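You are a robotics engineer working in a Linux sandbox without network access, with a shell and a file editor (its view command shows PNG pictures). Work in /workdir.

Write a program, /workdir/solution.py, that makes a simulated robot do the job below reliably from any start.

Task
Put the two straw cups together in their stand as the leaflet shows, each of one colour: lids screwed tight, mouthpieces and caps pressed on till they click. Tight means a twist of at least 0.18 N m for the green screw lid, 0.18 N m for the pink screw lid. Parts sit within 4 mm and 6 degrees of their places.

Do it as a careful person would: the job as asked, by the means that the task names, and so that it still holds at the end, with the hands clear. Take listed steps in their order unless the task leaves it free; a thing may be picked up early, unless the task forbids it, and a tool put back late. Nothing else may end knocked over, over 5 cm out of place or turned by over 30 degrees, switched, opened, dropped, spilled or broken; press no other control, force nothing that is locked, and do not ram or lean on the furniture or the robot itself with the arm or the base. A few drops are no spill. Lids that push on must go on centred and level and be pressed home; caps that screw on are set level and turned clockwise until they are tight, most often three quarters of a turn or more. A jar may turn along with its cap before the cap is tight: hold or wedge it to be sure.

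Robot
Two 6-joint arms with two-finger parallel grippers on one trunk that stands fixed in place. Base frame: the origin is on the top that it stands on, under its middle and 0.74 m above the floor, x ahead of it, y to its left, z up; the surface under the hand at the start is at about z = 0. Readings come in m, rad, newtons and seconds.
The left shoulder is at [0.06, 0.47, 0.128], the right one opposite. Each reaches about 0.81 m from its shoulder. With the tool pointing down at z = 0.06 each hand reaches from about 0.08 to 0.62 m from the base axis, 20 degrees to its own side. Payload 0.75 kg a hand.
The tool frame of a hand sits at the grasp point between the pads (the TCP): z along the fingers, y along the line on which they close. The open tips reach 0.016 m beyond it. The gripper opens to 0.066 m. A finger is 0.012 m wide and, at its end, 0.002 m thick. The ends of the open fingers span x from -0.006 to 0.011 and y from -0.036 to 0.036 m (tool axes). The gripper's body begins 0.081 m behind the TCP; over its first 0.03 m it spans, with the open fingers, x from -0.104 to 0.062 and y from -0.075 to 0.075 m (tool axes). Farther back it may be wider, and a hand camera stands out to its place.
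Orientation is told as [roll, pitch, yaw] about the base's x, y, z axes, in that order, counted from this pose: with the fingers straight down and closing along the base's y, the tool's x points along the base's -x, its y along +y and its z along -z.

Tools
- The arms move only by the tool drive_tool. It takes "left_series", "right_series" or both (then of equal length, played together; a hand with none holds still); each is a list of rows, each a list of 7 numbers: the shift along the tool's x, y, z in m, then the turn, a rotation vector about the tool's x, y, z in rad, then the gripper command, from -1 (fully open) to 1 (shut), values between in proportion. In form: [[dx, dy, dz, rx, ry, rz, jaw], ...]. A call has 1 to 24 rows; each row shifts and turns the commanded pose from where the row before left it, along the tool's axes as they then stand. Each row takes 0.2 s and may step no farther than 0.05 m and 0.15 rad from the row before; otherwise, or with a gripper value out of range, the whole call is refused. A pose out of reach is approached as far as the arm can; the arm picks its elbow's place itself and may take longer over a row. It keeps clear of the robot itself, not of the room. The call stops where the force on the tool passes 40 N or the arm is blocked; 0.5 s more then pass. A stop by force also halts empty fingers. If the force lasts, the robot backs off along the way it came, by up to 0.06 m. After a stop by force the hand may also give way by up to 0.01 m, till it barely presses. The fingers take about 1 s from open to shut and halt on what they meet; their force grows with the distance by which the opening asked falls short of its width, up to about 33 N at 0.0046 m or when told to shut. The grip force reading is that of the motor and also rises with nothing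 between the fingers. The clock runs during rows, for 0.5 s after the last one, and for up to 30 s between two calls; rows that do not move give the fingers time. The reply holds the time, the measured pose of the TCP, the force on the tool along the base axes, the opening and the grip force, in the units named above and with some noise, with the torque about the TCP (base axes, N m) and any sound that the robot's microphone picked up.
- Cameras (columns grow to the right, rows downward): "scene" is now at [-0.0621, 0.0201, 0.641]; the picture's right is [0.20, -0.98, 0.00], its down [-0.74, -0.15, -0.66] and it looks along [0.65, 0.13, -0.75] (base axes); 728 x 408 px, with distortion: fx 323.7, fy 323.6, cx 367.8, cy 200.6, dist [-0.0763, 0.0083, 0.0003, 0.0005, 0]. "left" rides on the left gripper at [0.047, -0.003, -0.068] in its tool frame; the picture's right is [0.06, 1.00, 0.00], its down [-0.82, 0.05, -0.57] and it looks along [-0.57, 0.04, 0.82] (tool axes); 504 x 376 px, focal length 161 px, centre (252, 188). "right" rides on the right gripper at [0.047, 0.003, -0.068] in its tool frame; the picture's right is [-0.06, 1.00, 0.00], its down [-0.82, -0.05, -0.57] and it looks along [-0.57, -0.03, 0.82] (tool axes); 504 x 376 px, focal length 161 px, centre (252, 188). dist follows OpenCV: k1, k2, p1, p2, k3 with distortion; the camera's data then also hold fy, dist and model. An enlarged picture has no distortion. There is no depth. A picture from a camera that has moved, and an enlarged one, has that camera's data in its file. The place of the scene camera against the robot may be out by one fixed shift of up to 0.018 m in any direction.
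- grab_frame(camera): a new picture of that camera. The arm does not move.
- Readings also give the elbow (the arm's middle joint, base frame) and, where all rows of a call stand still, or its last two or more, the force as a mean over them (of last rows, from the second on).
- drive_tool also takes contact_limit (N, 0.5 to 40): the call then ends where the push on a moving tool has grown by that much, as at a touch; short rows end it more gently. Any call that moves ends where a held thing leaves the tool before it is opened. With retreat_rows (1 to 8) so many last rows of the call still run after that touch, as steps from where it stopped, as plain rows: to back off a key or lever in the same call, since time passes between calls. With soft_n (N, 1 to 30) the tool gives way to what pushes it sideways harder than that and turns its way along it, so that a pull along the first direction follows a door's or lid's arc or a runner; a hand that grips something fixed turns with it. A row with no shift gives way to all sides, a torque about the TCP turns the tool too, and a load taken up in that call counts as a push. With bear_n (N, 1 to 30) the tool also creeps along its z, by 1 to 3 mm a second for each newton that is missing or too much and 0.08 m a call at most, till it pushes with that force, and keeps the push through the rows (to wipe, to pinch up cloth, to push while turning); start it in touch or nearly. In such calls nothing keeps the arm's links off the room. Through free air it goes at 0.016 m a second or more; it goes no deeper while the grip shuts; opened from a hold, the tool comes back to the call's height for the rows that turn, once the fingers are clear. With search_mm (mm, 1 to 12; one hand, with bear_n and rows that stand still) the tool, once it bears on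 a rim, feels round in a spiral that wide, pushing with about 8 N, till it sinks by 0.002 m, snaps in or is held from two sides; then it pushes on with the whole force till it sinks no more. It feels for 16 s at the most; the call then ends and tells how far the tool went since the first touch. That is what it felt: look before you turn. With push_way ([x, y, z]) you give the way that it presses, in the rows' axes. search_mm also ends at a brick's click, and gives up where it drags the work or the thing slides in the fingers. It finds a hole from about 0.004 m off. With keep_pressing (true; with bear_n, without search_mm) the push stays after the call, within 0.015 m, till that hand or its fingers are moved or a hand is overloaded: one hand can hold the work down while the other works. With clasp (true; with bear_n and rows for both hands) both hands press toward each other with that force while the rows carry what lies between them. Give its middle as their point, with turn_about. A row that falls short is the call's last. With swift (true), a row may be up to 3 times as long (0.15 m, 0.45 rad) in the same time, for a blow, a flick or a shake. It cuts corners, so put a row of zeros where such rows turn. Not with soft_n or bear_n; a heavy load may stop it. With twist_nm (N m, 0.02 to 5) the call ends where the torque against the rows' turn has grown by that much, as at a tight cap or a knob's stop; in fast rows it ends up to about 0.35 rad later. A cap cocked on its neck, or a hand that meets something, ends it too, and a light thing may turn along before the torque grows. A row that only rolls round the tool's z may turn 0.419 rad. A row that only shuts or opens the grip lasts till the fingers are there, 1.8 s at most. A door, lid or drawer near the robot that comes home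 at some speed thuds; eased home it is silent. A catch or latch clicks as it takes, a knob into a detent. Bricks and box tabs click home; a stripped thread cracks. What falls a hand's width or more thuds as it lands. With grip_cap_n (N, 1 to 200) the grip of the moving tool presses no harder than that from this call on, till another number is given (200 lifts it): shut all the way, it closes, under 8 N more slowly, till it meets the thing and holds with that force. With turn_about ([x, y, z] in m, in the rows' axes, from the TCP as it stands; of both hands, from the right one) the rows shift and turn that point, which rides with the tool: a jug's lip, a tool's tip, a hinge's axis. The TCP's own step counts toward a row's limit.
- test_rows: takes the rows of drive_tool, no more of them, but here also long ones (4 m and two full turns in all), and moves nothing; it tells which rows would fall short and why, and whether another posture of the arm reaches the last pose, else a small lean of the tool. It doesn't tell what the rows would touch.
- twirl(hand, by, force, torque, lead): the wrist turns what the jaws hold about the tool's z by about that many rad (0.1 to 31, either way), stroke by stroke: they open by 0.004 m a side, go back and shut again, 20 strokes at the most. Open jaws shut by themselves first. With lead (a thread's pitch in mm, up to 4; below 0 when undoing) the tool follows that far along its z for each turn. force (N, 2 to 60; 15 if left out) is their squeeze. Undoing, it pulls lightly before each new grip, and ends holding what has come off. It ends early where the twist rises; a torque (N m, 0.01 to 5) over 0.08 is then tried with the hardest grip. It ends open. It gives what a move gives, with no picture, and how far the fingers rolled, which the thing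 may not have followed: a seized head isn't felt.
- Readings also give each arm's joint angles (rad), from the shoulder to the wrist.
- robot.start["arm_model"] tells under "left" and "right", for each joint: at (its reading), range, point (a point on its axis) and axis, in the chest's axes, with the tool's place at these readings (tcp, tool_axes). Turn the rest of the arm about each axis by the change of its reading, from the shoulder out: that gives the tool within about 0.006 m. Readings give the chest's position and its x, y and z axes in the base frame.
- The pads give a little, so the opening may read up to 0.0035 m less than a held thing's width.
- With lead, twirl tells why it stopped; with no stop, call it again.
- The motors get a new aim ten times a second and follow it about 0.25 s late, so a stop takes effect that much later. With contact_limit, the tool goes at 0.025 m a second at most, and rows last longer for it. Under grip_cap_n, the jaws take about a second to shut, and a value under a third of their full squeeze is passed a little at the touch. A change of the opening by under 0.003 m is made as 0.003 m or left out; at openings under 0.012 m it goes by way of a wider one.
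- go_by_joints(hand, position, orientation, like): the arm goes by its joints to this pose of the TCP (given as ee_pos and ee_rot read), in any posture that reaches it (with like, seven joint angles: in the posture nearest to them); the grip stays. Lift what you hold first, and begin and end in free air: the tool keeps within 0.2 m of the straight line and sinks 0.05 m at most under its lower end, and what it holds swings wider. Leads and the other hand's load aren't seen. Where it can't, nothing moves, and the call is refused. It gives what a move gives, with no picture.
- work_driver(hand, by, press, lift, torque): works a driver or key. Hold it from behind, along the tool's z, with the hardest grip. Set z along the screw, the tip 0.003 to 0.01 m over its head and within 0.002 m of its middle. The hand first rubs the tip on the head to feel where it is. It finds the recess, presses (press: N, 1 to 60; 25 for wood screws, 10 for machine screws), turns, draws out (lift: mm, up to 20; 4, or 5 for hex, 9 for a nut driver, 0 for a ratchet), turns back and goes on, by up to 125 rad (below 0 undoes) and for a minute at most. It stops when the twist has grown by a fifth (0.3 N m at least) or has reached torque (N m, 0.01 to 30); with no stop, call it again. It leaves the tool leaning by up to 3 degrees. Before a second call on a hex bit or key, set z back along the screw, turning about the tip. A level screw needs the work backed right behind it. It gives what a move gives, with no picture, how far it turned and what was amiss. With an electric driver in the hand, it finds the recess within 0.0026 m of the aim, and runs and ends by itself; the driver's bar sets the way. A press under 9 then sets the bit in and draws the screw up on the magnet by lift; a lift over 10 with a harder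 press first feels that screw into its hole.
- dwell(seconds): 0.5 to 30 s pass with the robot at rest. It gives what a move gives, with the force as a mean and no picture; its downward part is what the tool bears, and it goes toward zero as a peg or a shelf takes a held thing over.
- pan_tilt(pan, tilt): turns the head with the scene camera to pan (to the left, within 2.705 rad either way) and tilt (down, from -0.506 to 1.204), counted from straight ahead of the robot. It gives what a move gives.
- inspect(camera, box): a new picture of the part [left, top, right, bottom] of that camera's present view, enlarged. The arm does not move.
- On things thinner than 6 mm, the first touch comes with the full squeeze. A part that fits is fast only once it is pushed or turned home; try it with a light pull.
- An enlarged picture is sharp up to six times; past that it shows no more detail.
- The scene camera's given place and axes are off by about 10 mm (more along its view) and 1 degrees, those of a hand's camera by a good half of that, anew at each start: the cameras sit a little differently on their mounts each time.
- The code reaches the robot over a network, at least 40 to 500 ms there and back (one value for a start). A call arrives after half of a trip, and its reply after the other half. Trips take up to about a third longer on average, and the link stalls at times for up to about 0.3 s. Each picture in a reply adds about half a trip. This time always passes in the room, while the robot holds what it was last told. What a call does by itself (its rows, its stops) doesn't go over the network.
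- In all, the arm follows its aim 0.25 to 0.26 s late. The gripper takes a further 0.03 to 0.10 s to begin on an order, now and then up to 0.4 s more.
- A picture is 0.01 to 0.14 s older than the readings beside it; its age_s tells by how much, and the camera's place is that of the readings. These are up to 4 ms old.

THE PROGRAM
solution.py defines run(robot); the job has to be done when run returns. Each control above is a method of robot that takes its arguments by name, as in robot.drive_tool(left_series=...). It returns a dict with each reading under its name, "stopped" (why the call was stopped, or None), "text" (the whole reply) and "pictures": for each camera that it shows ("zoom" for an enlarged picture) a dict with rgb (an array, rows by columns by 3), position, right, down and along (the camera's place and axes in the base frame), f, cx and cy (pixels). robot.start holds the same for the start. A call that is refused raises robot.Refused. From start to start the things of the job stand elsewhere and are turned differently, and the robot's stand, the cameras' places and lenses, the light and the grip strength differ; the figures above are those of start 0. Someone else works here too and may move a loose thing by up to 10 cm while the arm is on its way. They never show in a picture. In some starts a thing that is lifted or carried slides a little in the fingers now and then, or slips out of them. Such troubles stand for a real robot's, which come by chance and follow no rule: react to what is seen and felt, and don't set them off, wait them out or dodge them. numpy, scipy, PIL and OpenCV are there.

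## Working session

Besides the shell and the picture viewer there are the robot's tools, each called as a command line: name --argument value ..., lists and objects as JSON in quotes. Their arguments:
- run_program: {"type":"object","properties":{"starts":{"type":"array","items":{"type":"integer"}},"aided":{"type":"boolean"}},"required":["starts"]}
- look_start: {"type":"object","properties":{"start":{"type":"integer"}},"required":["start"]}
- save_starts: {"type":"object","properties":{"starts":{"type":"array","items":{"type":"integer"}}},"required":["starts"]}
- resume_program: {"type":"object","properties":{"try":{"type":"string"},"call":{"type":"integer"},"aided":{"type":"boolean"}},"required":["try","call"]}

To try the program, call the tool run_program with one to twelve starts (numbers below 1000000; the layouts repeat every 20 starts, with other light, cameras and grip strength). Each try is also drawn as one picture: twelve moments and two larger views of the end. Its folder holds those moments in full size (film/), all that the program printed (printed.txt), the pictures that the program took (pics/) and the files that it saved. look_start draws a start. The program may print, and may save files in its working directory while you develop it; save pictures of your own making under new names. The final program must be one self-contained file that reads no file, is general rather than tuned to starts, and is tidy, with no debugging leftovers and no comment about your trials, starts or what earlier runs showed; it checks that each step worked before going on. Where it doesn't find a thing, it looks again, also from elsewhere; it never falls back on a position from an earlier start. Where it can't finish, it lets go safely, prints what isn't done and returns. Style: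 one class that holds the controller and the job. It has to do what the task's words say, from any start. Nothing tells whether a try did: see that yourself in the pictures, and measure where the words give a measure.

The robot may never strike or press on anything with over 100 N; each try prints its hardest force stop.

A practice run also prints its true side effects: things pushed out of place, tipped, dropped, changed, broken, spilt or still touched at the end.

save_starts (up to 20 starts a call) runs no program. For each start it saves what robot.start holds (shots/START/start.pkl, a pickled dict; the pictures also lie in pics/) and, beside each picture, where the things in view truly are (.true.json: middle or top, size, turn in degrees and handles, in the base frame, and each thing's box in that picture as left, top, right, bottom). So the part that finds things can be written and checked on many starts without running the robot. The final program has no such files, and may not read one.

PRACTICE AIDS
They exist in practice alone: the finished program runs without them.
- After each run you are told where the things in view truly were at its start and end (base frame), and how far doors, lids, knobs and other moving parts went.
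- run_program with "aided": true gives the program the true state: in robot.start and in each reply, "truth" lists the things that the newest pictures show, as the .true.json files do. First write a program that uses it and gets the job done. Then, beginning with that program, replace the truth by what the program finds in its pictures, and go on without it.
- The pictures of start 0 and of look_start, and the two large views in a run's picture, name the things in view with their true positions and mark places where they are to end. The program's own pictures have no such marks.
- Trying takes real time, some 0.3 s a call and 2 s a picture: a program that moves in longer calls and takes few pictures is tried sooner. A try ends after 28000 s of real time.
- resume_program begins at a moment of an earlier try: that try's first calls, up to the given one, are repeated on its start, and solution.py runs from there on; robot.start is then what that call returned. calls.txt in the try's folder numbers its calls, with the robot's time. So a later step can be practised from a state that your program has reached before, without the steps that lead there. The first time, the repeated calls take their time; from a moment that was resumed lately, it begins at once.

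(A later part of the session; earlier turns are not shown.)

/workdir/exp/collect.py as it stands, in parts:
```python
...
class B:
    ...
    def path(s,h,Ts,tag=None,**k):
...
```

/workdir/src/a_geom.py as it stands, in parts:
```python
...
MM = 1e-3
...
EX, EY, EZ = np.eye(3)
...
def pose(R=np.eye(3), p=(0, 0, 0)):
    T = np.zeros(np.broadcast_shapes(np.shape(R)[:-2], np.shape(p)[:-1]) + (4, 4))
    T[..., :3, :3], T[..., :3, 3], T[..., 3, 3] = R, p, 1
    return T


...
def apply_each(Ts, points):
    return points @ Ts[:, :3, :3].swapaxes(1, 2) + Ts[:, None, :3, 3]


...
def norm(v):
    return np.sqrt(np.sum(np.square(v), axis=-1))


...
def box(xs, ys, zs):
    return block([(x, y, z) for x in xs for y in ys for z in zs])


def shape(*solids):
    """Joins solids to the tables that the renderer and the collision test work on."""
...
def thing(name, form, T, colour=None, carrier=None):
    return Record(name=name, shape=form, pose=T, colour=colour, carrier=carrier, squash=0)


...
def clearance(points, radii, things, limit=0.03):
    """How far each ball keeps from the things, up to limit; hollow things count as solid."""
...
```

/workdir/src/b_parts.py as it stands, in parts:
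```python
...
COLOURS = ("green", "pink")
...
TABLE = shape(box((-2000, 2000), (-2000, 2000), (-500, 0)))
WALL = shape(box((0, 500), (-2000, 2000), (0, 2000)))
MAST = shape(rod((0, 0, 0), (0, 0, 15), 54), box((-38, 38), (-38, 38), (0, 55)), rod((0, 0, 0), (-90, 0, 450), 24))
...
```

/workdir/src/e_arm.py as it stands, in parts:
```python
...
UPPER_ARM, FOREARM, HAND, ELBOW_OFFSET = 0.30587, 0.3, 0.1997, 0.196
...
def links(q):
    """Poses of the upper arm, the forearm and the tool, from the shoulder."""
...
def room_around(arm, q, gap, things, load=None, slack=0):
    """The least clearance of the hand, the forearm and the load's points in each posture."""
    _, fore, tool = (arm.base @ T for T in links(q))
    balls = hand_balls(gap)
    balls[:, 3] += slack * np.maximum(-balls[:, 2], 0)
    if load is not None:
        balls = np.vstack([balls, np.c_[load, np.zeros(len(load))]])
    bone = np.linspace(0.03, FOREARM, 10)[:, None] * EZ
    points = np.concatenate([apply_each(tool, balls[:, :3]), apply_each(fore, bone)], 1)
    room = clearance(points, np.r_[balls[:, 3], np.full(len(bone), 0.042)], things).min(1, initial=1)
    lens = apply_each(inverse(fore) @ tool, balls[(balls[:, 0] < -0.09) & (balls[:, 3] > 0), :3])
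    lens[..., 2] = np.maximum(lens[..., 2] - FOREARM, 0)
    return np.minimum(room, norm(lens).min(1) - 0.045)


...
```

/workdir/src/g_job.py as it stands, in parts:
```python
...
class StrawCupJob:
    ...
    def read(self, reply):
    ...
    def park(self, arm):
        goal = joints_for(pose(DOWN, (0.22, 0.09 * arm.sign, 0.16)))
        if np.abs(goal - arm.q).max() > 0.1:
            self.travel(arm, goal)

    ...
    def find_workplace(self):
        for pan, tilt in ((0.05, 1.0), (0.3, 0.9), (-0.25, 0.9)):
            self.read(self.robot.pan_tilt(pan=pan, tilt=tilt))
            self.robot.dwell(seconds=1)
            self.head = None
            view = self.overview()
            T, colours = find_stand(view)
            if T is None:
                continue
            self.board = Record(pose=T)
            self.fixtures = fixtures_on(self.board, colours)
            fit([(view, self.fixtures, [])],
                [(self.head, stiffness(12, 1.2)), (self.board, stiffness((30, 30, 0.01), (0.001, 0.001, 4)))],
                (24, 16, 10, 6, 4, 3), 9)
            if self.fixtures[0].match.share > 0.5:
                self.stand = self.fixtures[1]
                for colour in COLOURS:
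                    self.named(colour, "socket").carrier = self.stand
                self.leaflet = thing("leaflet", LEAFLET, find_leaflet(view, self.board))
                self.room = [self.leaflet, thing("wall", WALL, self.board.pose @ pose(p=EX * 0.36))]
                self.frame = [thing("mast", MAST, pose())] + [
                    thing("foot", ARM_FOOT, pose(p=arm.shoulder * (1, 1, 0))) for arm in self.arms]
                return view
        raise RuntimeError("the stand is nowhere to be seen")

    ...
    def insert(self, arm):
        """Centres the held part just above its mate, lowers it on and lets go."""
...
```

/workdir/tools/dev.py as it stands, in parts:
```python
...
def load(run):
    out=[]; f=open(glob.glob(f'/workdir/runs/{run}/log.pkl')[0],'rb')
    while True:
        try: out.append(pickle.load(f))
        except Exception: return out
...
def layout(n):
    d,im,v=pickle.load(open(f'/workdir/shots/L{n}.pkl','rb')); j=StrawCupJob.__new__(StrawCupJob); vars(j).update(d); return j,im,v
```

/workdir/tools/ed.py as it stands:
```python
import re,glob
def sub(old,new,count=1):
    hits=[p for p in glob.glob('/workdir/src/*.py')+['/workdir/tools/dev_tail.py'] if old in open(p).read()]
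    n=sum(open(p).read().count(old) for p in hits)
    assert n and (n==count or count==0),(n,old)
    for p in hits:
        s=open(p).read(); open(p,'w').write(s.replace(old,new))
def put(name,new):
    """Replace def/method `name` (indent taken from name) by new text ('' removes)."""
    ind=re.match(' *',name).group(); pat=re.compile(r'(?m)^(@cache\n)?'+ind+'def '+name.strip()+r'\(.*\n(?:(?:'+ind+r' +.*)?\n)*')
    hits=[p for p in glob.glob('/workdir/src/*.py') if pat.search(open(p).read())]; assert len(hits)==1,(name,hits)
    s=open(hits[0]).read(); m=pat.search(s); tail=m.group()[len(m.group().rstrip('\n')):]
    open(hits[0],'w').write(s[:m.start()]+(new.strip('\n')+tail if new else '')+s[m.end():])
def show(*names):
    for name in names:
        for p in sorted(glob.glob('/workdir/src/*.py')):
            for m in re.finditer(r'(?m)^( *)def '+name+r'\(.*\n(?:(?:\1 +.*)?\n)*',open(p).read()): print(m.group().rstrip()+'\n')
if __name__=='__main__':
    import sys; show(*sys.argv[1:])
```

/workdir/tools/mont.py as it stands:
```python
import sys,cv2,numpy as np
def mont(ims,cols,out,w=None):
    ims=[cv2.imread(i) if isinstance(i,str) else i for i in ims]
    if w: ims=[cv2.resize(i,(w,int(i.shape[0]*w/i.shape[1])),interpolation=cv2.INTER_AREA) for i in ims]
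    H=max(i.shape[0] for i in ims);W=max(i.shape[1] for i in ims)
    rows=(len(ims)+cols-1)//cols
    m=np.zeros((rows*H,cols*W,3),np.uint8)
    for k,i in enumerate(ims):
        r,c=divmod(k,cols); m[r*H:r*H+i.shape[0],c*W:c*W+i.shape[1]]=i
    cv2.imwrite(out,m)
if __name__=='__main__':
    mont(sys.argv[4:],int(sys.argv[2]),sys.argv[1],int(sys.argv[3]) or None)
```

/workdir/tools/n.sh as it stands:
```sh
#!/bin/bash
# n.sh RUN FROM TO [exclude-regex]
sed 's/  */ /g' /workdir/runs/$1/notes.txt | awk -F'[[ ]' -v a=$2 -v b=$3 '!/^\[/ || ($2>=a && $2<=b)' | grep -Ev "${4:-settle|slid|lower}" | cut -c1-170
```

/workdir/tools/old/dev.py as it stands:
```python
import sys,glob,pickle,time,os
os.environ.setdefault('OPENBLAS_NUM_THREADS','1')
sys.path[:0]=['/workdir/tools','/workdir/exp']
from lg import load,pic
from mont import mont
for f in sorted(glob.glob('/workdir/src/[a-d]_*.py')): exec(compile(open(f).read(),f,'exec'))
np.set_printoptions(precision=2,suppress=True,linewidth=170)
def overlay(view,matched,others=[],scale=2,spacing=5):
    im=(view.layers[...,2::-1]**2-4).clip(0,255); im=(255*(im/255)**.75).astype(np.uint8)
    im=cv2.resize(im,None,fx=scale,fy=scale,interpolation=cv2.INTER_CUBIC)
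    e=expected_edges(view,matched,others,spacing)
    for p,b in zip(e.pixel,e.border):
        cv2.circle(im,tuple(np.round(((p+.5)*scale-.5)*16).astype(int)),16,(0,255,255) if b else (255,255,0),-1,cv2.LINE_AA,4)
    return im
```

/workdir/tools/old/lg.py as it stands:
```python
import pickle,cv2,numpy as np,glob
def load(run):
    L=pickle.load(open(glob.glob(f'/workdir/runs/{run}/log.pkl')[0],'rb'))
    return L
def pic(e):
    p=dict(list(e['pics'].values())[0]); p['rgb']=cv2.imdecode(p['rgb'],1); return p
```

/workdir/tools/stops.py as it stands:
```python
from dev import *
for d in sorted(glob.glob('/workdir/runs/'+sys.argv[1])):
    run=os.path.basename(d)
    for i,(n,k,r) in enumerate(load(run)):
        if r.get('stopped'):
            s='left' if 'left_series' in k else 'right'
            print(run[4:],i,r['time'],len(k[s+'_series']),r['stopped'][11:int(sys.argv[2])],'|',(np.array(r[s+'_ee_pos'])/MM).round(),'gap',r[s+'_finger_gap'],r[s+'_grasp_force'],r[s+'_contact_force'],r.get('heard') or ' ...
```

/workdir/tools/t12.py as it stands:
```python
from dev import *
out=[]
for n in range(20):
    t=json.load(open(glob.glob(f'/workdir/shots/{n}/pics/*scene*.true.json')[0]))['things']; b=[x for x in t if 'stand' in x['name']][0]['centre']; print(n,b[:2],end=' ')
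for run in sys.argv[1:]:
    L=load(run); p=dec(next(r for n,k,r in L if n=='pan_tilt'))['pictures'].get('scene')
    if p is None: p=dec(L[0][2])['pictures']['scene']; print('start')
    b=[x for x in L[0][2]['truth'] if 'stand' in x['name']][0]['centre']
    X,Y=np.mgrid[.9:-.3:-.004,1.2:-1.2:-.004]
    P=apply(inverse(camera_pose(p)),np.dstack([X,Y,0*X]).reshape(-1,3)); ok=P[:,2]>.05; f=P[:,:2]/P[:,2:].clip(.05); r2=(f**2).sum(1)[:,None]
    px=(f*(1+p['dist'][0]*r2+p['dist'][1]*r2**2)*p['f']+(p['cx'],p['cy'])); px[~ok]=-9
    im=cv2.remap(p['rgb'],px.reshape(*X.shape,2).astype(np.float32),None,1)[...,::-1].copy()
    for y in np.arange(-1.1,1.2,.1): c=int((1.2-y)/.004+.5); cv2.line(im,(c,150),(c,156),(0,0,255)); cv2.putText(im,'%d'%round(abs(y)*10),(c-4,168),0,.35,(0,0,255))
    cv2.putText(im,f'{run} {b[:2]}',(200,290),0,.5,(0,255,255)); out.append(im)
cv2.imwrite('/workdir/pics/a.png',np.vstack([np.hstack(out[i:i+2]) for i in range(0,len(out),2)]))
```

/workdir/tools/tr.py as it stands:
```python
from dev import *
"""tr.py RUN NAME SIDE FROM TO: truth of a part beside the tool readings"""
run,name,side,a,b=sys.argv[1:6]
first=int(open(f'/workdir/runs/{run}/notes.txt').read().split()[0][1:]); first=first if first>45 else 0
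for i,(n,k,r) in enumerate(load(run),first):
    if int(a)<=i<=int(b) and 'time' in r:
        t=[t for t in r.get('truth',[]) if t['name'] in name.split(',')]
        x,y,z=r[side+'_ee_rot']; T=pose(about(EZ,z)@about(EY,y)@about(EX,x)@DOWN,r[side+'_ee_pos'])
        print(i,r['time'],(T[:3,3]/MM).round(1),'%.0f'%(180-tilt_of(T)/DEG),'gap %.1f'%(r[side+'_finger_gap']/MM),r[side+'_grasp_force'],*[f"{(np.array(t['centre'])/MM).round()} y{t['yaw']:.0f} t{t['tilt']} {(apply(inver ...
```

```bash
cd /workdir/tools; sed -i "3,4d" t12.py; sed -i "s/b=\[x for x in L\[0\]\[2\]\['truth'\] if/b=[x for l in L[:20] for x in l[2].get('truth',[]) if/" t12.py; python3 t12.py 027_start17 027_start10 027_start11 007_start0 007_start3 007_start6; python3 -c "
from dev import *
for n in range(10): print(n,layout(n)[0].board.pose[:2,3],end=' ')"
```

```text
start
start
start
start
start
start
0 [0.31 0.05] 1 [0.3  0.04] 2 [0.29 0.05] 3 [0.37 0.12] 4 [ 0.36 -0.  ] 5 [0.36 0.09] 6 [0.37 0.09] 7 [ 0.35 -0.11] 8 [0.33 0.05] 9 [0.37 0.  ] 
```

View /workdir/pics/a.png

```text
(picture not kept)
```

```bash
cd /workdir
python3 - <<'E'
import sys; sys.path.insert(0,'tools')
from ed import *
sub("WALL = shape(box((0, 500), (-2000, 2000), (0, 2000)))","WALLS = shape(box((360, 900), (-2000, 2000), (0, 2000)), box((-2000, 2000), (-1300, -735), (0, 2000)))")
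sub("""thing("wall", WALL, self.board.pose @ pose(p=EX * 0.36))""","""thing("walls", WALLS, self.board.pose)""")
sub("(0.22, 0.09 * arm.sign, 0.16)","(0.22, 0, 0.16)")
sub("""    _, fore, tool = (arm.base @ T for T in links(q))""","""    upper, fore, tool = (arm.base @ T for T in links(q))""")
sub("""    bone = np.linspace(0.03, FOREARM, 10)[:, None] * EZ
    points = np.concatenate([apply_each(tool, balls[:, :3]), apply_each(fore, bone)], 1)
    room = clearance(points, np.r_[balls[:, 3], np.full(len(bone), 0.042)], things).min(1, initial=1)""",
"""    bone, elbow = np.linspace(0.03, FOREARM, 10)[:, None] * EZ, np.array([(-0.05, 0, 0.29), (0, 0, 0.31)])
    points = np.concatenate([apply_each(tool, balls[:, :3]), apply_each(fore, bone), apply_each(upper, elbow)], 1)
    room = clearance(points, np.r_[balls[:, 3], np.full(12, 0.042)], things).min(1, initial=1)""")
sub("The least clearance of the hand, the forearm and","The least clearance of the hand, the arm and")
E
tools/n.sh 027_start12 500 596 'settle|slid|lower|checkpoint|measure|WIDER' | cut -c1-135; cd tools; python3 tr.py 027_start12 'green mouthpiece' left 510 545 | cut -c1-120 | awk 'NR%2'
```

```text
[501 o115] plan green mouthpiece left 1.56 0.30 0.84 0.72 tilt 21.87 70.00 17.00 30.00 0
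[503 o116] pick moved [ 23.26 7.05 3.05 -13.78 -27.69 -16.39]
[503 o116] found green mouthpiece [230.79 129.02 8.94] 87.56 False 0.65 0.05 0.75
[503 o117] TROUBLE the green mouthpiece has moved
[508 o117] found green mouthpiece [229.73 129.43 9.82] 85.68 False 0.61 0.01 0.64
[508 o118] plan green mouthpiece left 3.32 1.50 2.40 0.92 tilt 20.63 80.00 17.00 24.00 0
[510 o119] pick moved [ 0.46 -1.47 -1.67 3.85 -0. 1.43]
[515 o119] gripped 14.70 17.00 9.20
[517 o120] in hand [ 8.33 -16.2 3.47 6.32 -5.23 -0.81] 40.00
[517 o120] put down green mouthpiece [174.5 -7.83 22.8 ]
[529 o120] found green mouthpiece [230.59 129.69 9.23] 90.69 False 0.65 0.00 0.70
[529 o121] plan green mouthpiece left 3.62 1.50 2.41 1.21 tilt 20.01 90.00 17.00 24.00 0
[531 o122] pick moved [ 0.16 -2.15 -1.4 3.81 0.27 1.21]
[536 o122] gripped 15.40 17.00 10.20
[538 o123] in hand [-7.51 1.58 -6.27 3.61 2.17 12.39] 38.98
[538 o123] put down green mouthpiece [225.96 133.99 21.31]
[550 o123] found green mouthpiece [230.3 129.82 9.13] 85.71 True 0.83 0.01 0.82
[550 o124] plan pink mouthpiece left 4.19 0.30 0.73 0.22 tilt 43.59 40.00 (STOPOVER [0.16 0. 0. ] 0.00) 17.00 30.00 0
[552 o125] pick moved [-0.08 0.72 0.71 -3. 1.67 1.44]
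[556 o125] gripped 11.20 17.00 9.70
[558 o126] in hand [-1.47 0.68 0.42 -0.58 7.66 -0.43] 30.54
[558 o126] put down pink mouthpiece [168.2 1.3 21.51]
[569 o127] plan green dust cap left 4.58 0.40 0.46 0.71 tilt 22.01 70.00 (STOPOVER [ 0.21 -0.1 0. ] 0.00) 44.40 57.40 0
[571 o128] pick moved [-0.4 0.2 -0.88 -0.04 -0.01 0.12]
[575 o128] gripped 44.20 44.40 8.80
[577 o129] in hand [ 0.19 0.46 0.01 0.11 -0.3 -0.29] 0.27
[577 o129] put down green dust cap [198.67 -94.37 40.84]
[592 o130] TROUBLE no hand can get at the green mouthpiece
[596 o131] TROUBLE no hand can get at the green mouthpiece
511 639.3 [214.3 132.8  35.6] 24 gap 24.0 0.0 [216. 124.   8.] y-1 t90 [-14.  -9.  24.]
513 642.1 [219.5 131.9  26. ] 24 gap 23.7 0.0 [218. 123.   8.] y9 t92 [-12.  -8.  14.]
515 649.1 [218.8 130.9  25.7] 24 gap 14.7 9.2 [219. 123.   8.] y-1 t90 [-11.  -7.  15.]
518 654.0 [169.   -6.9  69.2] 19 gap 0.6 0.1
520 657.2 [168.4  -5.5  23.5] 19 gap 0.6 0.0
522 659.8 [167.6  -5.1  20.2] 19 gap 26.6 0.2
524 665.3 [366.3 219.1 243.2] 13 gap 26.6 0.1
530 674.7 [204.2 135.3  65. ] 20 gap 23.7 0.1
533 678.5 [219.4 133.5  27.8] 21 gap 23.4 0.0 [218. 124.   8.] y2 t90 [-11.  -9.  17.]
535 680.5 [219.9 132.4  25.7] 21 gap 23.0 0.0 [219. 124.   8.] y8 t91 [-10.  -8.  15.]
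537 689.0 [217.4 133.1  69.7] 21 gap 0.0 6.6 [217. 126.   8.] y-1 t90 [-12. -23.  56.]
540 693.5 [222.4 136.9  27.7] 20 gap 0.0 6.7
542 695.4 [223.5 136.9  24.6] 21 gap 0.0 6.4 [217. 125.   6.] y-1 t90 [-11. -14.  14.]
544 698.0 [232.7 138.1  27.9] 22 gap 25.0 0.3 [216. 124.   5.] y-1 t90 [-12. -26.  14.]
```

```bash
cd /workdir; X='settle|slid|checkpoint|measure|WIDER'; tools/n.sh 027_start13 768 790 $X | cut -c1-125; tools/n.sh 027_start18 705 722 $X| cut -c1-125; cd tools; python3 tr.py 027_start13 'pink mouthpiece' right 774 785 | cut -c1-120; python3 tr.py 027_start18 'green mouthpiece' left 708 720 | cut -c1-120
```

```text
[774 o173] press [-0.17 0.48 -0.71] (-1.70 -3.20 -0.60) 10.20
[775 o173] press [0.21 0.01 1.84] (-2.90 -3.30 1.80) 10.20
[776 o173] press [0.21 0.01 2.14] (0.20 0.40 6.60) 10.60
[777 o173] press [0.49 0.68 5.37] (0.90 1.80 7.10) 10.60
[778 o173] press [0.73 0.9 7.16] (2.10 2.50 10.60) 10.90
[779 o173] press [ 0.51 0.67 10.88] (-2.00 -3.10 10.40) 12.20
[780 o173] HEARD snap
[780 o173] press [ 0.52 0.44 14.9 ] (-0.10 -1.00 10.00) 11.80
[709 o153] press [ 0.71 -0.25 1.46] (1.80 -4.10 6.40) 10.90
[710 o153] press [ 0.83 -0.89 2.83] (1.70 -2.40 7.00) 9.00
[711 o153] press [ 0.9 -1.97 7.01] (-0.70 0.60 5.90) 12.30
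[712 o153] press [ 0.93 -1.9 8.75] (-1.90 2.20 7.80) 11.80
[713 o153] press [ 0.65 -1.42 10.21] (-3.00 3.60 12.00) 11.80
[714 o153] HEARD snap
[714 o153] press [ 0.33 -1. 14.87] (-1.00 0.50 12.70) 12.00
774 1004.7 [ 309.5 -113.4  179.2] 1 gap 10.2 0.0 [ 308. -119.  157.] y39 t5 [ 5. -2. 22.]
775 1005.7 [ 309.2 -112.9  176.6] 0 gap 10.2 0.4 [ 308. -119.  157.] y39 t5 [ 5. -3. 20.]
776 1006.7 [ 309.2 -112.9  176.3] 0 gap 10.6 1.1 [ 308. -119.  157.] y39 t5 [ 5. -3. 19.]
777 1007.7 [ 309.  -113.5  173. ] 0 gap 10.6 1.3 [ 308. -120.  154.] y38 t6 [ 5. -3. 19.]
778 1008.8 [ 308.8 -113.7  171.2] 1 gap 10.9 2.6 [ 308. -120.  153.] y38 t6 [ 5. -3. 18.]
779 1009.8 [ 309.1 -113.4  167.4] 1 gap 12.2 6.2 [ 308. -119.  150.] y37 t5 [ 5. -3. 18.]
780 1011.3 [ 309.2 -113.1  163.3] 2 gap 11.8 12.7 [ 308. -119.  146.] y37 t1 [ 5. -3. 17.]
781 1013.1 [ 309.6 -113.   164.6] 2 gap 10.6 3.2 [ 309. -119.  146.] y37 t1 [ 4. -3. 19.]
782 1014.5 [ 309.7 -113.   164.7] 2 gap 10.6 3.6 [ 309. -119.  146.] y37 t1 [ 4. -3. 19.]
783 1016.0 [ 309.6 -112.9  164.7] 2 gap 26.6 0.1 [ 309. -119.  146.] y37 t1 [ 4. -3. 19.]
784 1018.0 [ 310.9 -111.1  213.5] 2 gap 26.6 0.1 [ 309. -119.  146.] y37 t1 [ 5. -3. 68.]
785 1022.2 [ 283.5 -564.5  283.5] 1 gap 26.6 0.0 [ 309. -119.  146.] y37 t1 [  9. 443. 146.]
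708 960.5 [361.3 106.  179. ] 4 gap 10.4 0.1 [360. 118. 159.] y-162 t1 [11.  6. 20.]
709 961.5 [360.2 106.6 176.5] 3 gap 10.9 1.4 [359. 119. 157.] y-161 t5 [11.  6. 19.]
710 963.2 [360.1 107.2 175.1] 3 gap 9.0 23.5 [359. 120. 155.] y-160 t6 [11.  7. 20.]
711 964.7 [360.1 108.2 170.8] 3 gap 12.3 13.4 [360. 120. 154.] y-159 t5 [10.  7. 17.]
712 965.7 [360.1 108.1 169. ] 3 gap 11.8 11.5 [359. 120. 152.] y-158 t5 [10.  6. 17.]
713 966.8 [360.4 107.6 167.5] 3 gap 11.8 11.9 [360. 119. 150.] y-159 t4 [ 9.  6. 18.]
714 967.8 [360.8 107.1 162.7] 2 gap 12.0 12.0 [360. 119. 146.] y-158 t1 [10.  6. 17.]
715 970.4 [360.7 107.1 164.9] 2 gap 10.6 2.4 [360. 119. 146.] y-158 t1 [10.  6. 19.]
716 971.8 [360.8 107.  165. ] 2 gap 10.6 1.5 [360. 119. 146.] y-158 t1 [10.  6. 19.]
717 973.2 [360.7 107.  165.1] 2 gap 26.6 0.1 [360. 119. 146.] y-158 t1 [10.  6. 19.]
718 975.2 [362.2 105.6 213.8] 2 gap 26.6 0.1 [360. 119. 146.] y-158 t1 [12.  4. 68.]
719 979.5 [286.1 571.3 284.9] 3 gap 26.6 0.0 [360. 119. 146.] y-158 t1 [ -60. -458.  127.]
```

```bash
cd /workdir; X='settle|slid|checkpoint|measure|WIDER|lower|found'; for a in "11 100 112" "18 108 134" "12 455 467" "19 186 196"; do set -- $a; tools/n.sh 027_start$1 $2 $3 $X | cut -c1-125; done; cd tools; python3 tr.py 027_start11 'pink cup' right 108 113 | cut -c1-120;  python3 tr.py 027_start18 'pink cup' right 117 121 | cut -c1-120; python3 tr.py 027_start12 'pink screw lid' right 463 468 | cut -c1-120; python3 tr.py 027_start19 'green handle ring' left 192 197 | cut -c1-120
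```

```text
[103 o15] plan pink cup right 0.00 0.00 0.00 0.00 tilt 0.40 0.00 52.00 65.00 0
[105 o16] pick moved [ 0.04 -0.33 -0.65 0.51 0.41 -0.02]
[109 o16] gripped 51.30 52.00 11.60
[111 o17] in hand [-0.69 0.03 -1.42 0.27 -0.09 0. ] 0.00
[112 o17] HEARD thud
[112 o18] plan pink cup right 0.02 0.00 0.01 0.01 tilt 9.92 10.00 52.00 65.00 0
[114 o19] pick moved [-0.52 -0.25 -0.16 -0.04 0.03 0. ]
[118 o19] gripped 51.20 52.00 11.80
[127 o20] plan pink cup right 0.79 0.00 0.28 0.51 tilt 39.11 60.00 52.00 65.00 0
[129 o21] pick moved [-0.82 -0.53 -0.82 0.22 -0.42 0.36]
[132 o21] gripped 0.00 52.00 6.60
[132 o21] TROUBLE the fingers missed the pink cup
[457 o104] plan pink screw lid right 0.02 0.00 0.01 0.01 tilt 10.02 10.00 37.80 50.80 0
[459 o105] pick moved [-0.44 -0.04 0.38 0.57 -0.18 0.02]
[464 o105] gripped 36.50 37.80 18.50
[466 o106] in hand [ 0.3 -0.41 -0.47 -0.21 0.88 0.07] 0.05
[189 o35] plan green handle ring left 0.11 0.00 0.02 0.08 tilt 0.53 0.00 7.00 20.00 0
[191 o36] pick moved [-1.2 -0.61 -0.19 0.59 -1.55 0.34]
[195 o36] gripped 6.00 7.00 25.10
108 190.7 [112.9 -44.6  89.2] 4 gap 66.1 0.0 [103. -44.  46.] y116 t0 [-2. 12. 43.]
109 192.6 [112.4 -45.5  86.6] 4 gap 51.3 11.6 [103. -45.  46.] y116 t0 [-2. 12. 40.]
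110 194.6 [112.2 -45.8 128.2] 4 gap 51.3 11.8 [103. -46.  88.] y116 t1 [-2. 11. 40.]
112 198.7 [354.5 -81.4 235.5] 4 gap 27.3 0.0 [ 241. -107.   37.] y88 t88 [ 85.  84. 197.]
117 202.7 [ 84.3 -33.1  95.5] 12 gap 66.1 0.0 [ 92. -42.  46.] y-89 t0 [19. -8. 46.]
118 204.7 [ 84.3 -33.   95.2] 12 gap 51.2 11.8 [ 92. -42.  46.] y-89 t0 [19. -8. 46.]
119 208.2 [ 84.8 -34.7 140.7] 12 gap 14.0 0.1 [  90. -247.   29.] y-73 t87 [231.   2.  67.]
120 209.6 [ 84.6 -34.7 140.8] 12 gap 0.0 21.9 [ 124. -317.   29.] y115 t87 [300. -31.  52.]
121 211.0 [ 84.5 -34.7 140.9] 12 gap 16.0 0.1 [ 124. -316.   29.] y115 t87 [299. -31.  53.]
463 591.0 [ 277.3 -239.3   47.1] 10 gap 50.6 0.1 [ 275. -240.   23.] y-90 t0 [ 6.  2. 23.]
464 592.8 [ 276.6 -239.    45.5] 11 gap 36.5 18.5 [ 275. -240.   23.] y-90 t0 [ 6.  1. 22.]
465 594.8 [ 275.3 -240.7   91.9] 10 gap 36.5 19.2 [ 274. -242.   69.] y-90 t0 [ 6.  1. 22.]
467 599.7 [359.4 -19.  196.6] 11 gap 0.0 0.0 [166. 135.  24.] y37 t139 [ 47. 251. 160.]
468 601.1 [359.4 -19.1 196.7] 11 gap 0.0 0.1 [177. 135.  14.] y108 t180 [ 42. 243. 172.]
192 296.4 [388.1 283.5  83.5] 1 gap 19.2 0.0 [388. 335.  39.] y-90 t0 [52.  0. 44.]
193 298.1 [387.5 283.9  66.6] 1 gap 19.2 0.1 [388. 335.  39.] y-90 t0 [51.  1. 27.]
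194 299.1 [388.  283.5  64.7] 1 gap 19.2 0.0 [388. 335.  39.] y-90 t0 [52.  0. 25.]
195 300.9 [387.  284.1  63.2] 1 gap 6.0 25.1 [388. 335.  39.] y-90 t1 [51.  2. 24.]
196 303.8 [384.3 284.1 131.9] 1 gap 0.0 0.1 [370. 327.  28.] y-69 t60 [ 43. -12. 104.]
197 305.1 [384.3 284.1 131.8] 1 gap 0.0 0.1 [370. 327.  28.] y-69 t60 [ 43. -12. 104.]
```

```bash
cd /workdir; X='checkpoint|WIDER|found'; tools/n.sh 027_start10 835 843 $X | cut -c1-125; tools/n.sh 027_start10 560 581 $X | cut -c1-100;  tools/n.sh 027_start19 420 430 $X | cut -c1-100; grep -h "roll" runs/027*/notes.txt | awk '$5>=0.31' | sed 's/  */ /g' | tr '\n' ';'
```

```text
[837 o193] plan pink mouthpiece right 2.13 0.30 1.21 0.92 tilt 12.74 80.00 17.00 30.00 0
[839 o194] measure [ 0.38 -0.38 1.21 -0.32 -0.12 0.04] pink mouthpiece 1.00 20 0.00 1 
[839 o194] pick moved [ 2.33 1.72 -1.01 -2.56 1.2 -1.45]
[840 o194] slid [-1.11 -0.11 -0.22 -0.01 0.51 0.22]
[841 o194] slid [-0.27 -0.5 -0.85 0.02 0.34 0.16]
[841 o194] settle [-0.02 -1.47 -3.71]
[842 o194] settle [-0.22 -1.46 -3.4 ]
[843 o194] TROUBLE stopped in row 2 (right hand): the force on the tool passed its limit at 45 N (the readings are from after
[560 o139] settle [-0.82 0.97 -3.25]
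[561 o139] settle [ 0.21 -0.07 3.96]
[562 o139] settle [ 0.84 -1.11 3.07]
[563 o139] settle [ 0.3 -0.3 -2.85]
[564 o139] settle [ 0.2 -0.2 -2.95]
[566 o139] settle [-0.52 1.05 -6.05]
[567 o139] settle [-0.4 0.78 -1.34]
[568 o139] settle [-0.2 0.8 0.06]
[570 o139] press [ 0. -0.1 0.1] (0.80 -1.60 8.20) 35.90
[571 o139] press [ 0.21 -0.3 0.31] (0.00 -2.20 11.40) 35.90
[572 o139] roll 1.09 0.08 9.70
[573 o139] press [-0.01 0. 0.1 ] (-2.80 4.50 12.90) 35.90
[574 o139] press [-0.01 0.01 0.21] (-0.60 0.30 18.70) 35.90
[575 o139] press [ 0.12 -0.3 0.36] (1.40 -1.70 24.00) 35.90
[576 o139] press [-0.06 -0.32 0.35] (-4.10 7.00 20.70) 35.90
[577 o139] press [ 0.04 -0.33 0.45] (-3.00 5.10 26.70) 35.90
[578 o139] roll 1.18 0.04 32.50
[579 o139] roll 1.28 0.08 33.40
[580 o139] roll 1.36 -0.00 24.80
[581 o139] TROUBLE stopped in row 2 (left hand): the force on the tool passed its limit at 40 N (the
[420 o93] roll 1.15 0.05 14.60
[421 o93] press [-0.01 0.25 0.1 ] (1.00 -0.60 14.10) 36.30
[422 o93] press [-0.1 0.25 0.2 ] (1.80 2.50 18.80) 36.30
[423 o93] press [0. 0.25 0.3 ] (1.40 0.80 24.60) 36.30
[424 o93] press [0. 0.25 0.3 ] (2.80 4.70 27.80) 36.30
[425 o93] roll 1.24 0.04 29.00
[426 o93] roll 1.31 0.29 28.80
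[427 o93] press [-0.19 0.64 0.1 ] (0.10 -3.00 23.70) 36.30
[428 o93] press [-0.19 0.62 0.2 ] (-1.00 -6.30 26.20) 36.30
[429 o93] press [-0.1 0.61 0.2 ] (3.60 3.80 34.10) 36.30
[430 o93] TROUBLE stopped in row 2 (right hand): the force on the tool passed its limit at 41 N (the
[612 o144] roll 0.10 0.34 26.20;[724 o165] roll 1.56 0.45 32.60;[496 o115] roll 1.57 0.32 33.80;[608 o136] roll 1.32 0.43 33.90;[444 o101] roll 1.32 0.41 31.00;[473 o106] roll 0.20 0.49 32.40;[581 o127] roll 1.36 0.32 30.80;[425 o101] roll 1.33 0.31 30.30;[526 o122] roll 1.27 0.32 30.40;[430 o99] roll 1.37 0.33 33.30;[528 o120] roll 1.32 0.43 35.60;[456 o104] roll 1.39 0.31 29.50;[458 o104] roll 1.43 0.50 34.30;[570 o125] roll 1.36 0.51 36.10;[497 o108] roll 1.42 0.45 35.00;[636 o134] roll -1.53 0.51 34.70;[460 o98] roll -1.23 0.48 34.40;
```

```bash
cd /workdir/tools; cat > tw.py <<'E'
from dev import *
import re
for d in sorted(glob.glob('/workdir/runs/'+sys.argv[1])):
    run=os.path.basename(d); L=load(run); N=open(d+'/notes.txt').read()
    calls=[int(c) for c in re.findall(r'\[(\d+) o\d+\] +roll',N)]; last={}; rows={c:[] for c in COLOURS}
    for i,(n,k,r) in enumerate(L):
        for x in r.get('truth',[]): last[x['name']]=x
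        if i in calls:
            s='left' if 'left_series' in k else 'right'; c=min(COLOURS,key=lambda c:abs(last[c+' cup']['centre'][1]-r[s+'_ee_pos'][1]))
            if r[s+'_contact_force'][2]>17: rows[c].append((r[s+'_torque'][2],r[s+'_contact_force'][2],last[c+' cup']['yaw']-last[c+' screw lid']['yaw'],last[c+' cup']['yaw']))
    for c in COLOURS:
        if rows[c]:
            e=last[c+' cup']['yaw']-last[c+' screw lid']['yaw']; w=lambda a:(a+180)%360-180
            print(run[9:],c[0],len(rows[c]),' '.join('%.2f/%d(%+d,%d)'%(t,f,w(a-e),w(rows[c][0][3]-y)) for t,f,a,y in rows[c][-5:]))
E
python3 tw.py '027*'
```

```text
10 g 4 0.03/32(-17,0) 0.07/33(-12,0) 0.01/24(-7,0) 0.35/26(-1,159)
10 p 5 0.04/25(-12,0) 0.00/27(-7,1) 0.03/27(-4,2) 0.26/27(-2,5) 0.42/32(+0,6)
11 g 7 0.15/32(-2,0) 0.24/37(-2,1) 0.28/29(-1,2) 0.28/34(-1,3) 0.32/33(+0,4)
11 p 3 0.07/24(-6,0) 0.17/29(-3,1) 0.42/33(+0,2)
12 g 3 0.04/26(-6,0) 0.10/30(-2,0) 0.41/31(+1,1)
13 g 5 0.02/30(-8,0) 0.11/32(-5,0) 0.28/28(-3,1) 0.22/29(-2,2) 0.49/32(+1,169)
13 p 3 0.04/29(-4,0) 0.20/28(-1,1) 0.31/30(+0,2)
14 g 3 0.06/23(-6,0) 0.22/26(-2,1) 0.42/30(+0,2)
14 p 2 0.07/21(-4,0) 0.33/30(-1,1)
15 g 3 0.08/25(-5,0) 0.17/23(-1,1) 0.33/33(+0,2)
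15 p 3 0.07/23(-4,0) 0.22/25(-1,1) 0.41/35(+1,3)
16 g 5 0.04/24(-5,0) 0.16/27(-1,1) 0.28/35(-1,5) 0.31/29(+0,7) 0.51/34(+1,8)
16 p 4 0.02/17(-9,0) 0.08/20(-4,0) 0.24/27(-1,1) 0.50/36(+0,3)
18 g 4 0.07/25(-8,0) 0.11/29(-5,1) 0.32/28(-2,2) 0.47/35(+0,5)
18 p 3 0.03/25(-8,0) 0.13/28(-6,1) 0.50/34(+0,66)
19 p 3 0.04/29(-7,0) 0.30/28(-5,2) 0.48/34(+0,88)
```

```bash
cd /workdir; ls runs/027_start10/film | tail -4; python3 -c "
import cv2
im=cv2.imread('runs/027_start10/film.png'); cv2.imwrite('pics/a.png',im[600:])"; cd tools; python3 - <<'E'
from dev import *
for s in (10,13,18):
    L=load(f'027_start{s}'); p=None; print(s,end=': ')
    for i,(n,k,r) in enumerate(L):
        for x in r.get('truth',[]):
            if 'stand' in x['name'] and (p is None or norm(np.array(x['centre'])-p)>1.5*MM): p=np.array(x['centre']); print(i,(p[:2]/MM).round(),x['yaw'],end='; ')
    print()
E
```

```text
08_835s.png
09_975s.png
10_1199s.png
11_1378s.png
10: 0 [360. -50.] -90.0; 261 [357. -49.] -90.0; 262 [351. -49.] -89.0; 
13: 0 [310. -50.] -90.0; 
18: 0 [360.  50.] -90.0; 
```

View /workdir/pics/a.png

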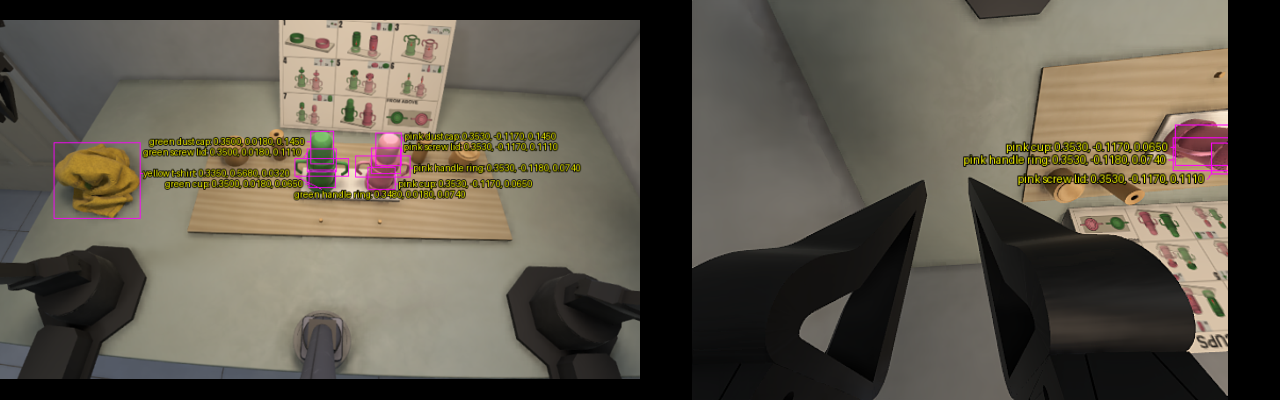

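```bash
cd /workdir; X='checkpoint|slid|lower'; tools/n.sh 027_start10 252 262 $X | cut -c1-125;  X='checkpoint|slid|lower|settle'; tools/n.sh 027_start19 55 67 $X | cut -c1-125; tools/n.sh 027_start19 203 212 $X | cut -c1-125; tools/n.sh 027_start15 158 168 $X | cut -c1-125; tools/n.sh 027_start11 160 163 $X | cut -c1-125; cd runs; python3 ../tools/mont.py ../pics/a.png 4 480 027_start10/o055_m.jpg 027_start19/o00[456]_m.jpg 027_start19/o03[89]_m.jpg 027_start15/o030_m.jpg 027_start11/o030_m.jpg
```

```text
[256 o54] plan green valve straw left 4.06 1.20 3.36 0.70 tilt 28.43 70.00 10.00 17.00 0
[258 o55] measure [ 0.84 -0.06 -1.65 -0.29 0.45 -0.09] green valve straw 0.86 56 0.73 15 
[258 o55] pick moved [ 5.12 0.98 -1.7 0.32 0.35 2.93]
[260 o55] settle [-14.76 0.01 -18.22]
[261 o55] settle [-11.64 -0.68 -17.93]
[262 o55] gripped 0.00 10.00 6.40
[262 o55] TROUBLE the fingers missed the green valve straw
[57 o3] measure [ 0.52 0.94 -0.13 0.02 -0.02 -0.06] green cup 0.94 53 0.87 46 
[57 o3] pick moved [ 0.54 -1.34 3.32 -0.03 0.9 0.54]
[61 o3] gripped 49.80 52.00 12.60
[63 o4] measure [-0.54 1.71 -0.21 -0.3 -0.34 -0.21] green cup 0.96 48 0.91 67 
[63 o4] in hand [-0.96 0.08 -0.24 1.05 1.09 -0.91] 1.15
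[67 o4] WIDER green cup 0.54 128 0.98 178
[67 o6] measure [-0.96 -0.78 1.48 0.11 0.09 0.31] green cup 0.56 126 0.98 180 
[67 o6] TROUBLE the green cup isn't where it should be
[204 o36] found green handle ring [378.2 323.61 27.22] 59.66 True 0.83 0.06 0.99
[204 o36] found green valve straw [419.44 95.71 26.07] 75.36 False 0.87 0.05 0.90
[204 o37] plan green handle ring left 1.54 0.40 0.66 0.87 tilt 19.17 48.36 7.00 20.00 0
[206 o38] measure [-0.19 0.61 -1.95 0.07 -0.11 -0.19] green handle ring 0.84 57 0.55 20 
[206 o38] pick moved [ 0.46 -0.03 -0.56 0.1 -0.59 -0.61]
[210 o38] gripped 5.70 7.00 19.60
[212 o38] WIDER green handle ring 0.52 81 0.57 23
[212 o39] measure [-0.51 0.35 -2.17 0.04 -0.4 -0.25] green handle ring 0.51 81 0.57 23 
[212 o39] TROUBLE the green handle ring isn't in the fingers as it should be
[159 o28] plan green handle ring left 0.77 0.00 0.66 0.11 tilt 58.42 0.00 7.00 20.00 0
[161 o29] measure [-0.7 -0.05 -0.91 0.01 0.27 0.07] green handle ring 0.85 67 0.62 8 
[161 o29] pick moved [-1.59 -1.31 -0. -0.29 0.83 -2.37]
[165 o29] gripped 6.00 7.00 20.50
[167 o29] WIDER green handle ring 0.57 54 0.46 26
[167 o30] measure [ 0.45 -0.31 0.47 -0.16 0.05 -0.07] green handle ring 0.54 56 0.80 20 
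[167 o30] TROUBLE the green handle ring isn't in the fingers as it should be
[168 o30] WIDER green handle ring 0.55 55 0.78 23
[168 o31] measure [-0.06 -0.44 0.59 -0.15 -0.07 -0.12] green handle ring 0.63 54 0.82 17 
[168 o31] in hand [ 1.36 0.2 -8.67 0.44 -10.04 0.08] 0.00
[163 o28] WIDER pink cup 0.55 135 0.90 208
[163 o30] measure [-0.06 0.51 0.84 -0.19 0.22 0.18] pink cup 0.56 134 0.90 208 
[163 o30] TROUBLE the pink cup isn't where it should be
```

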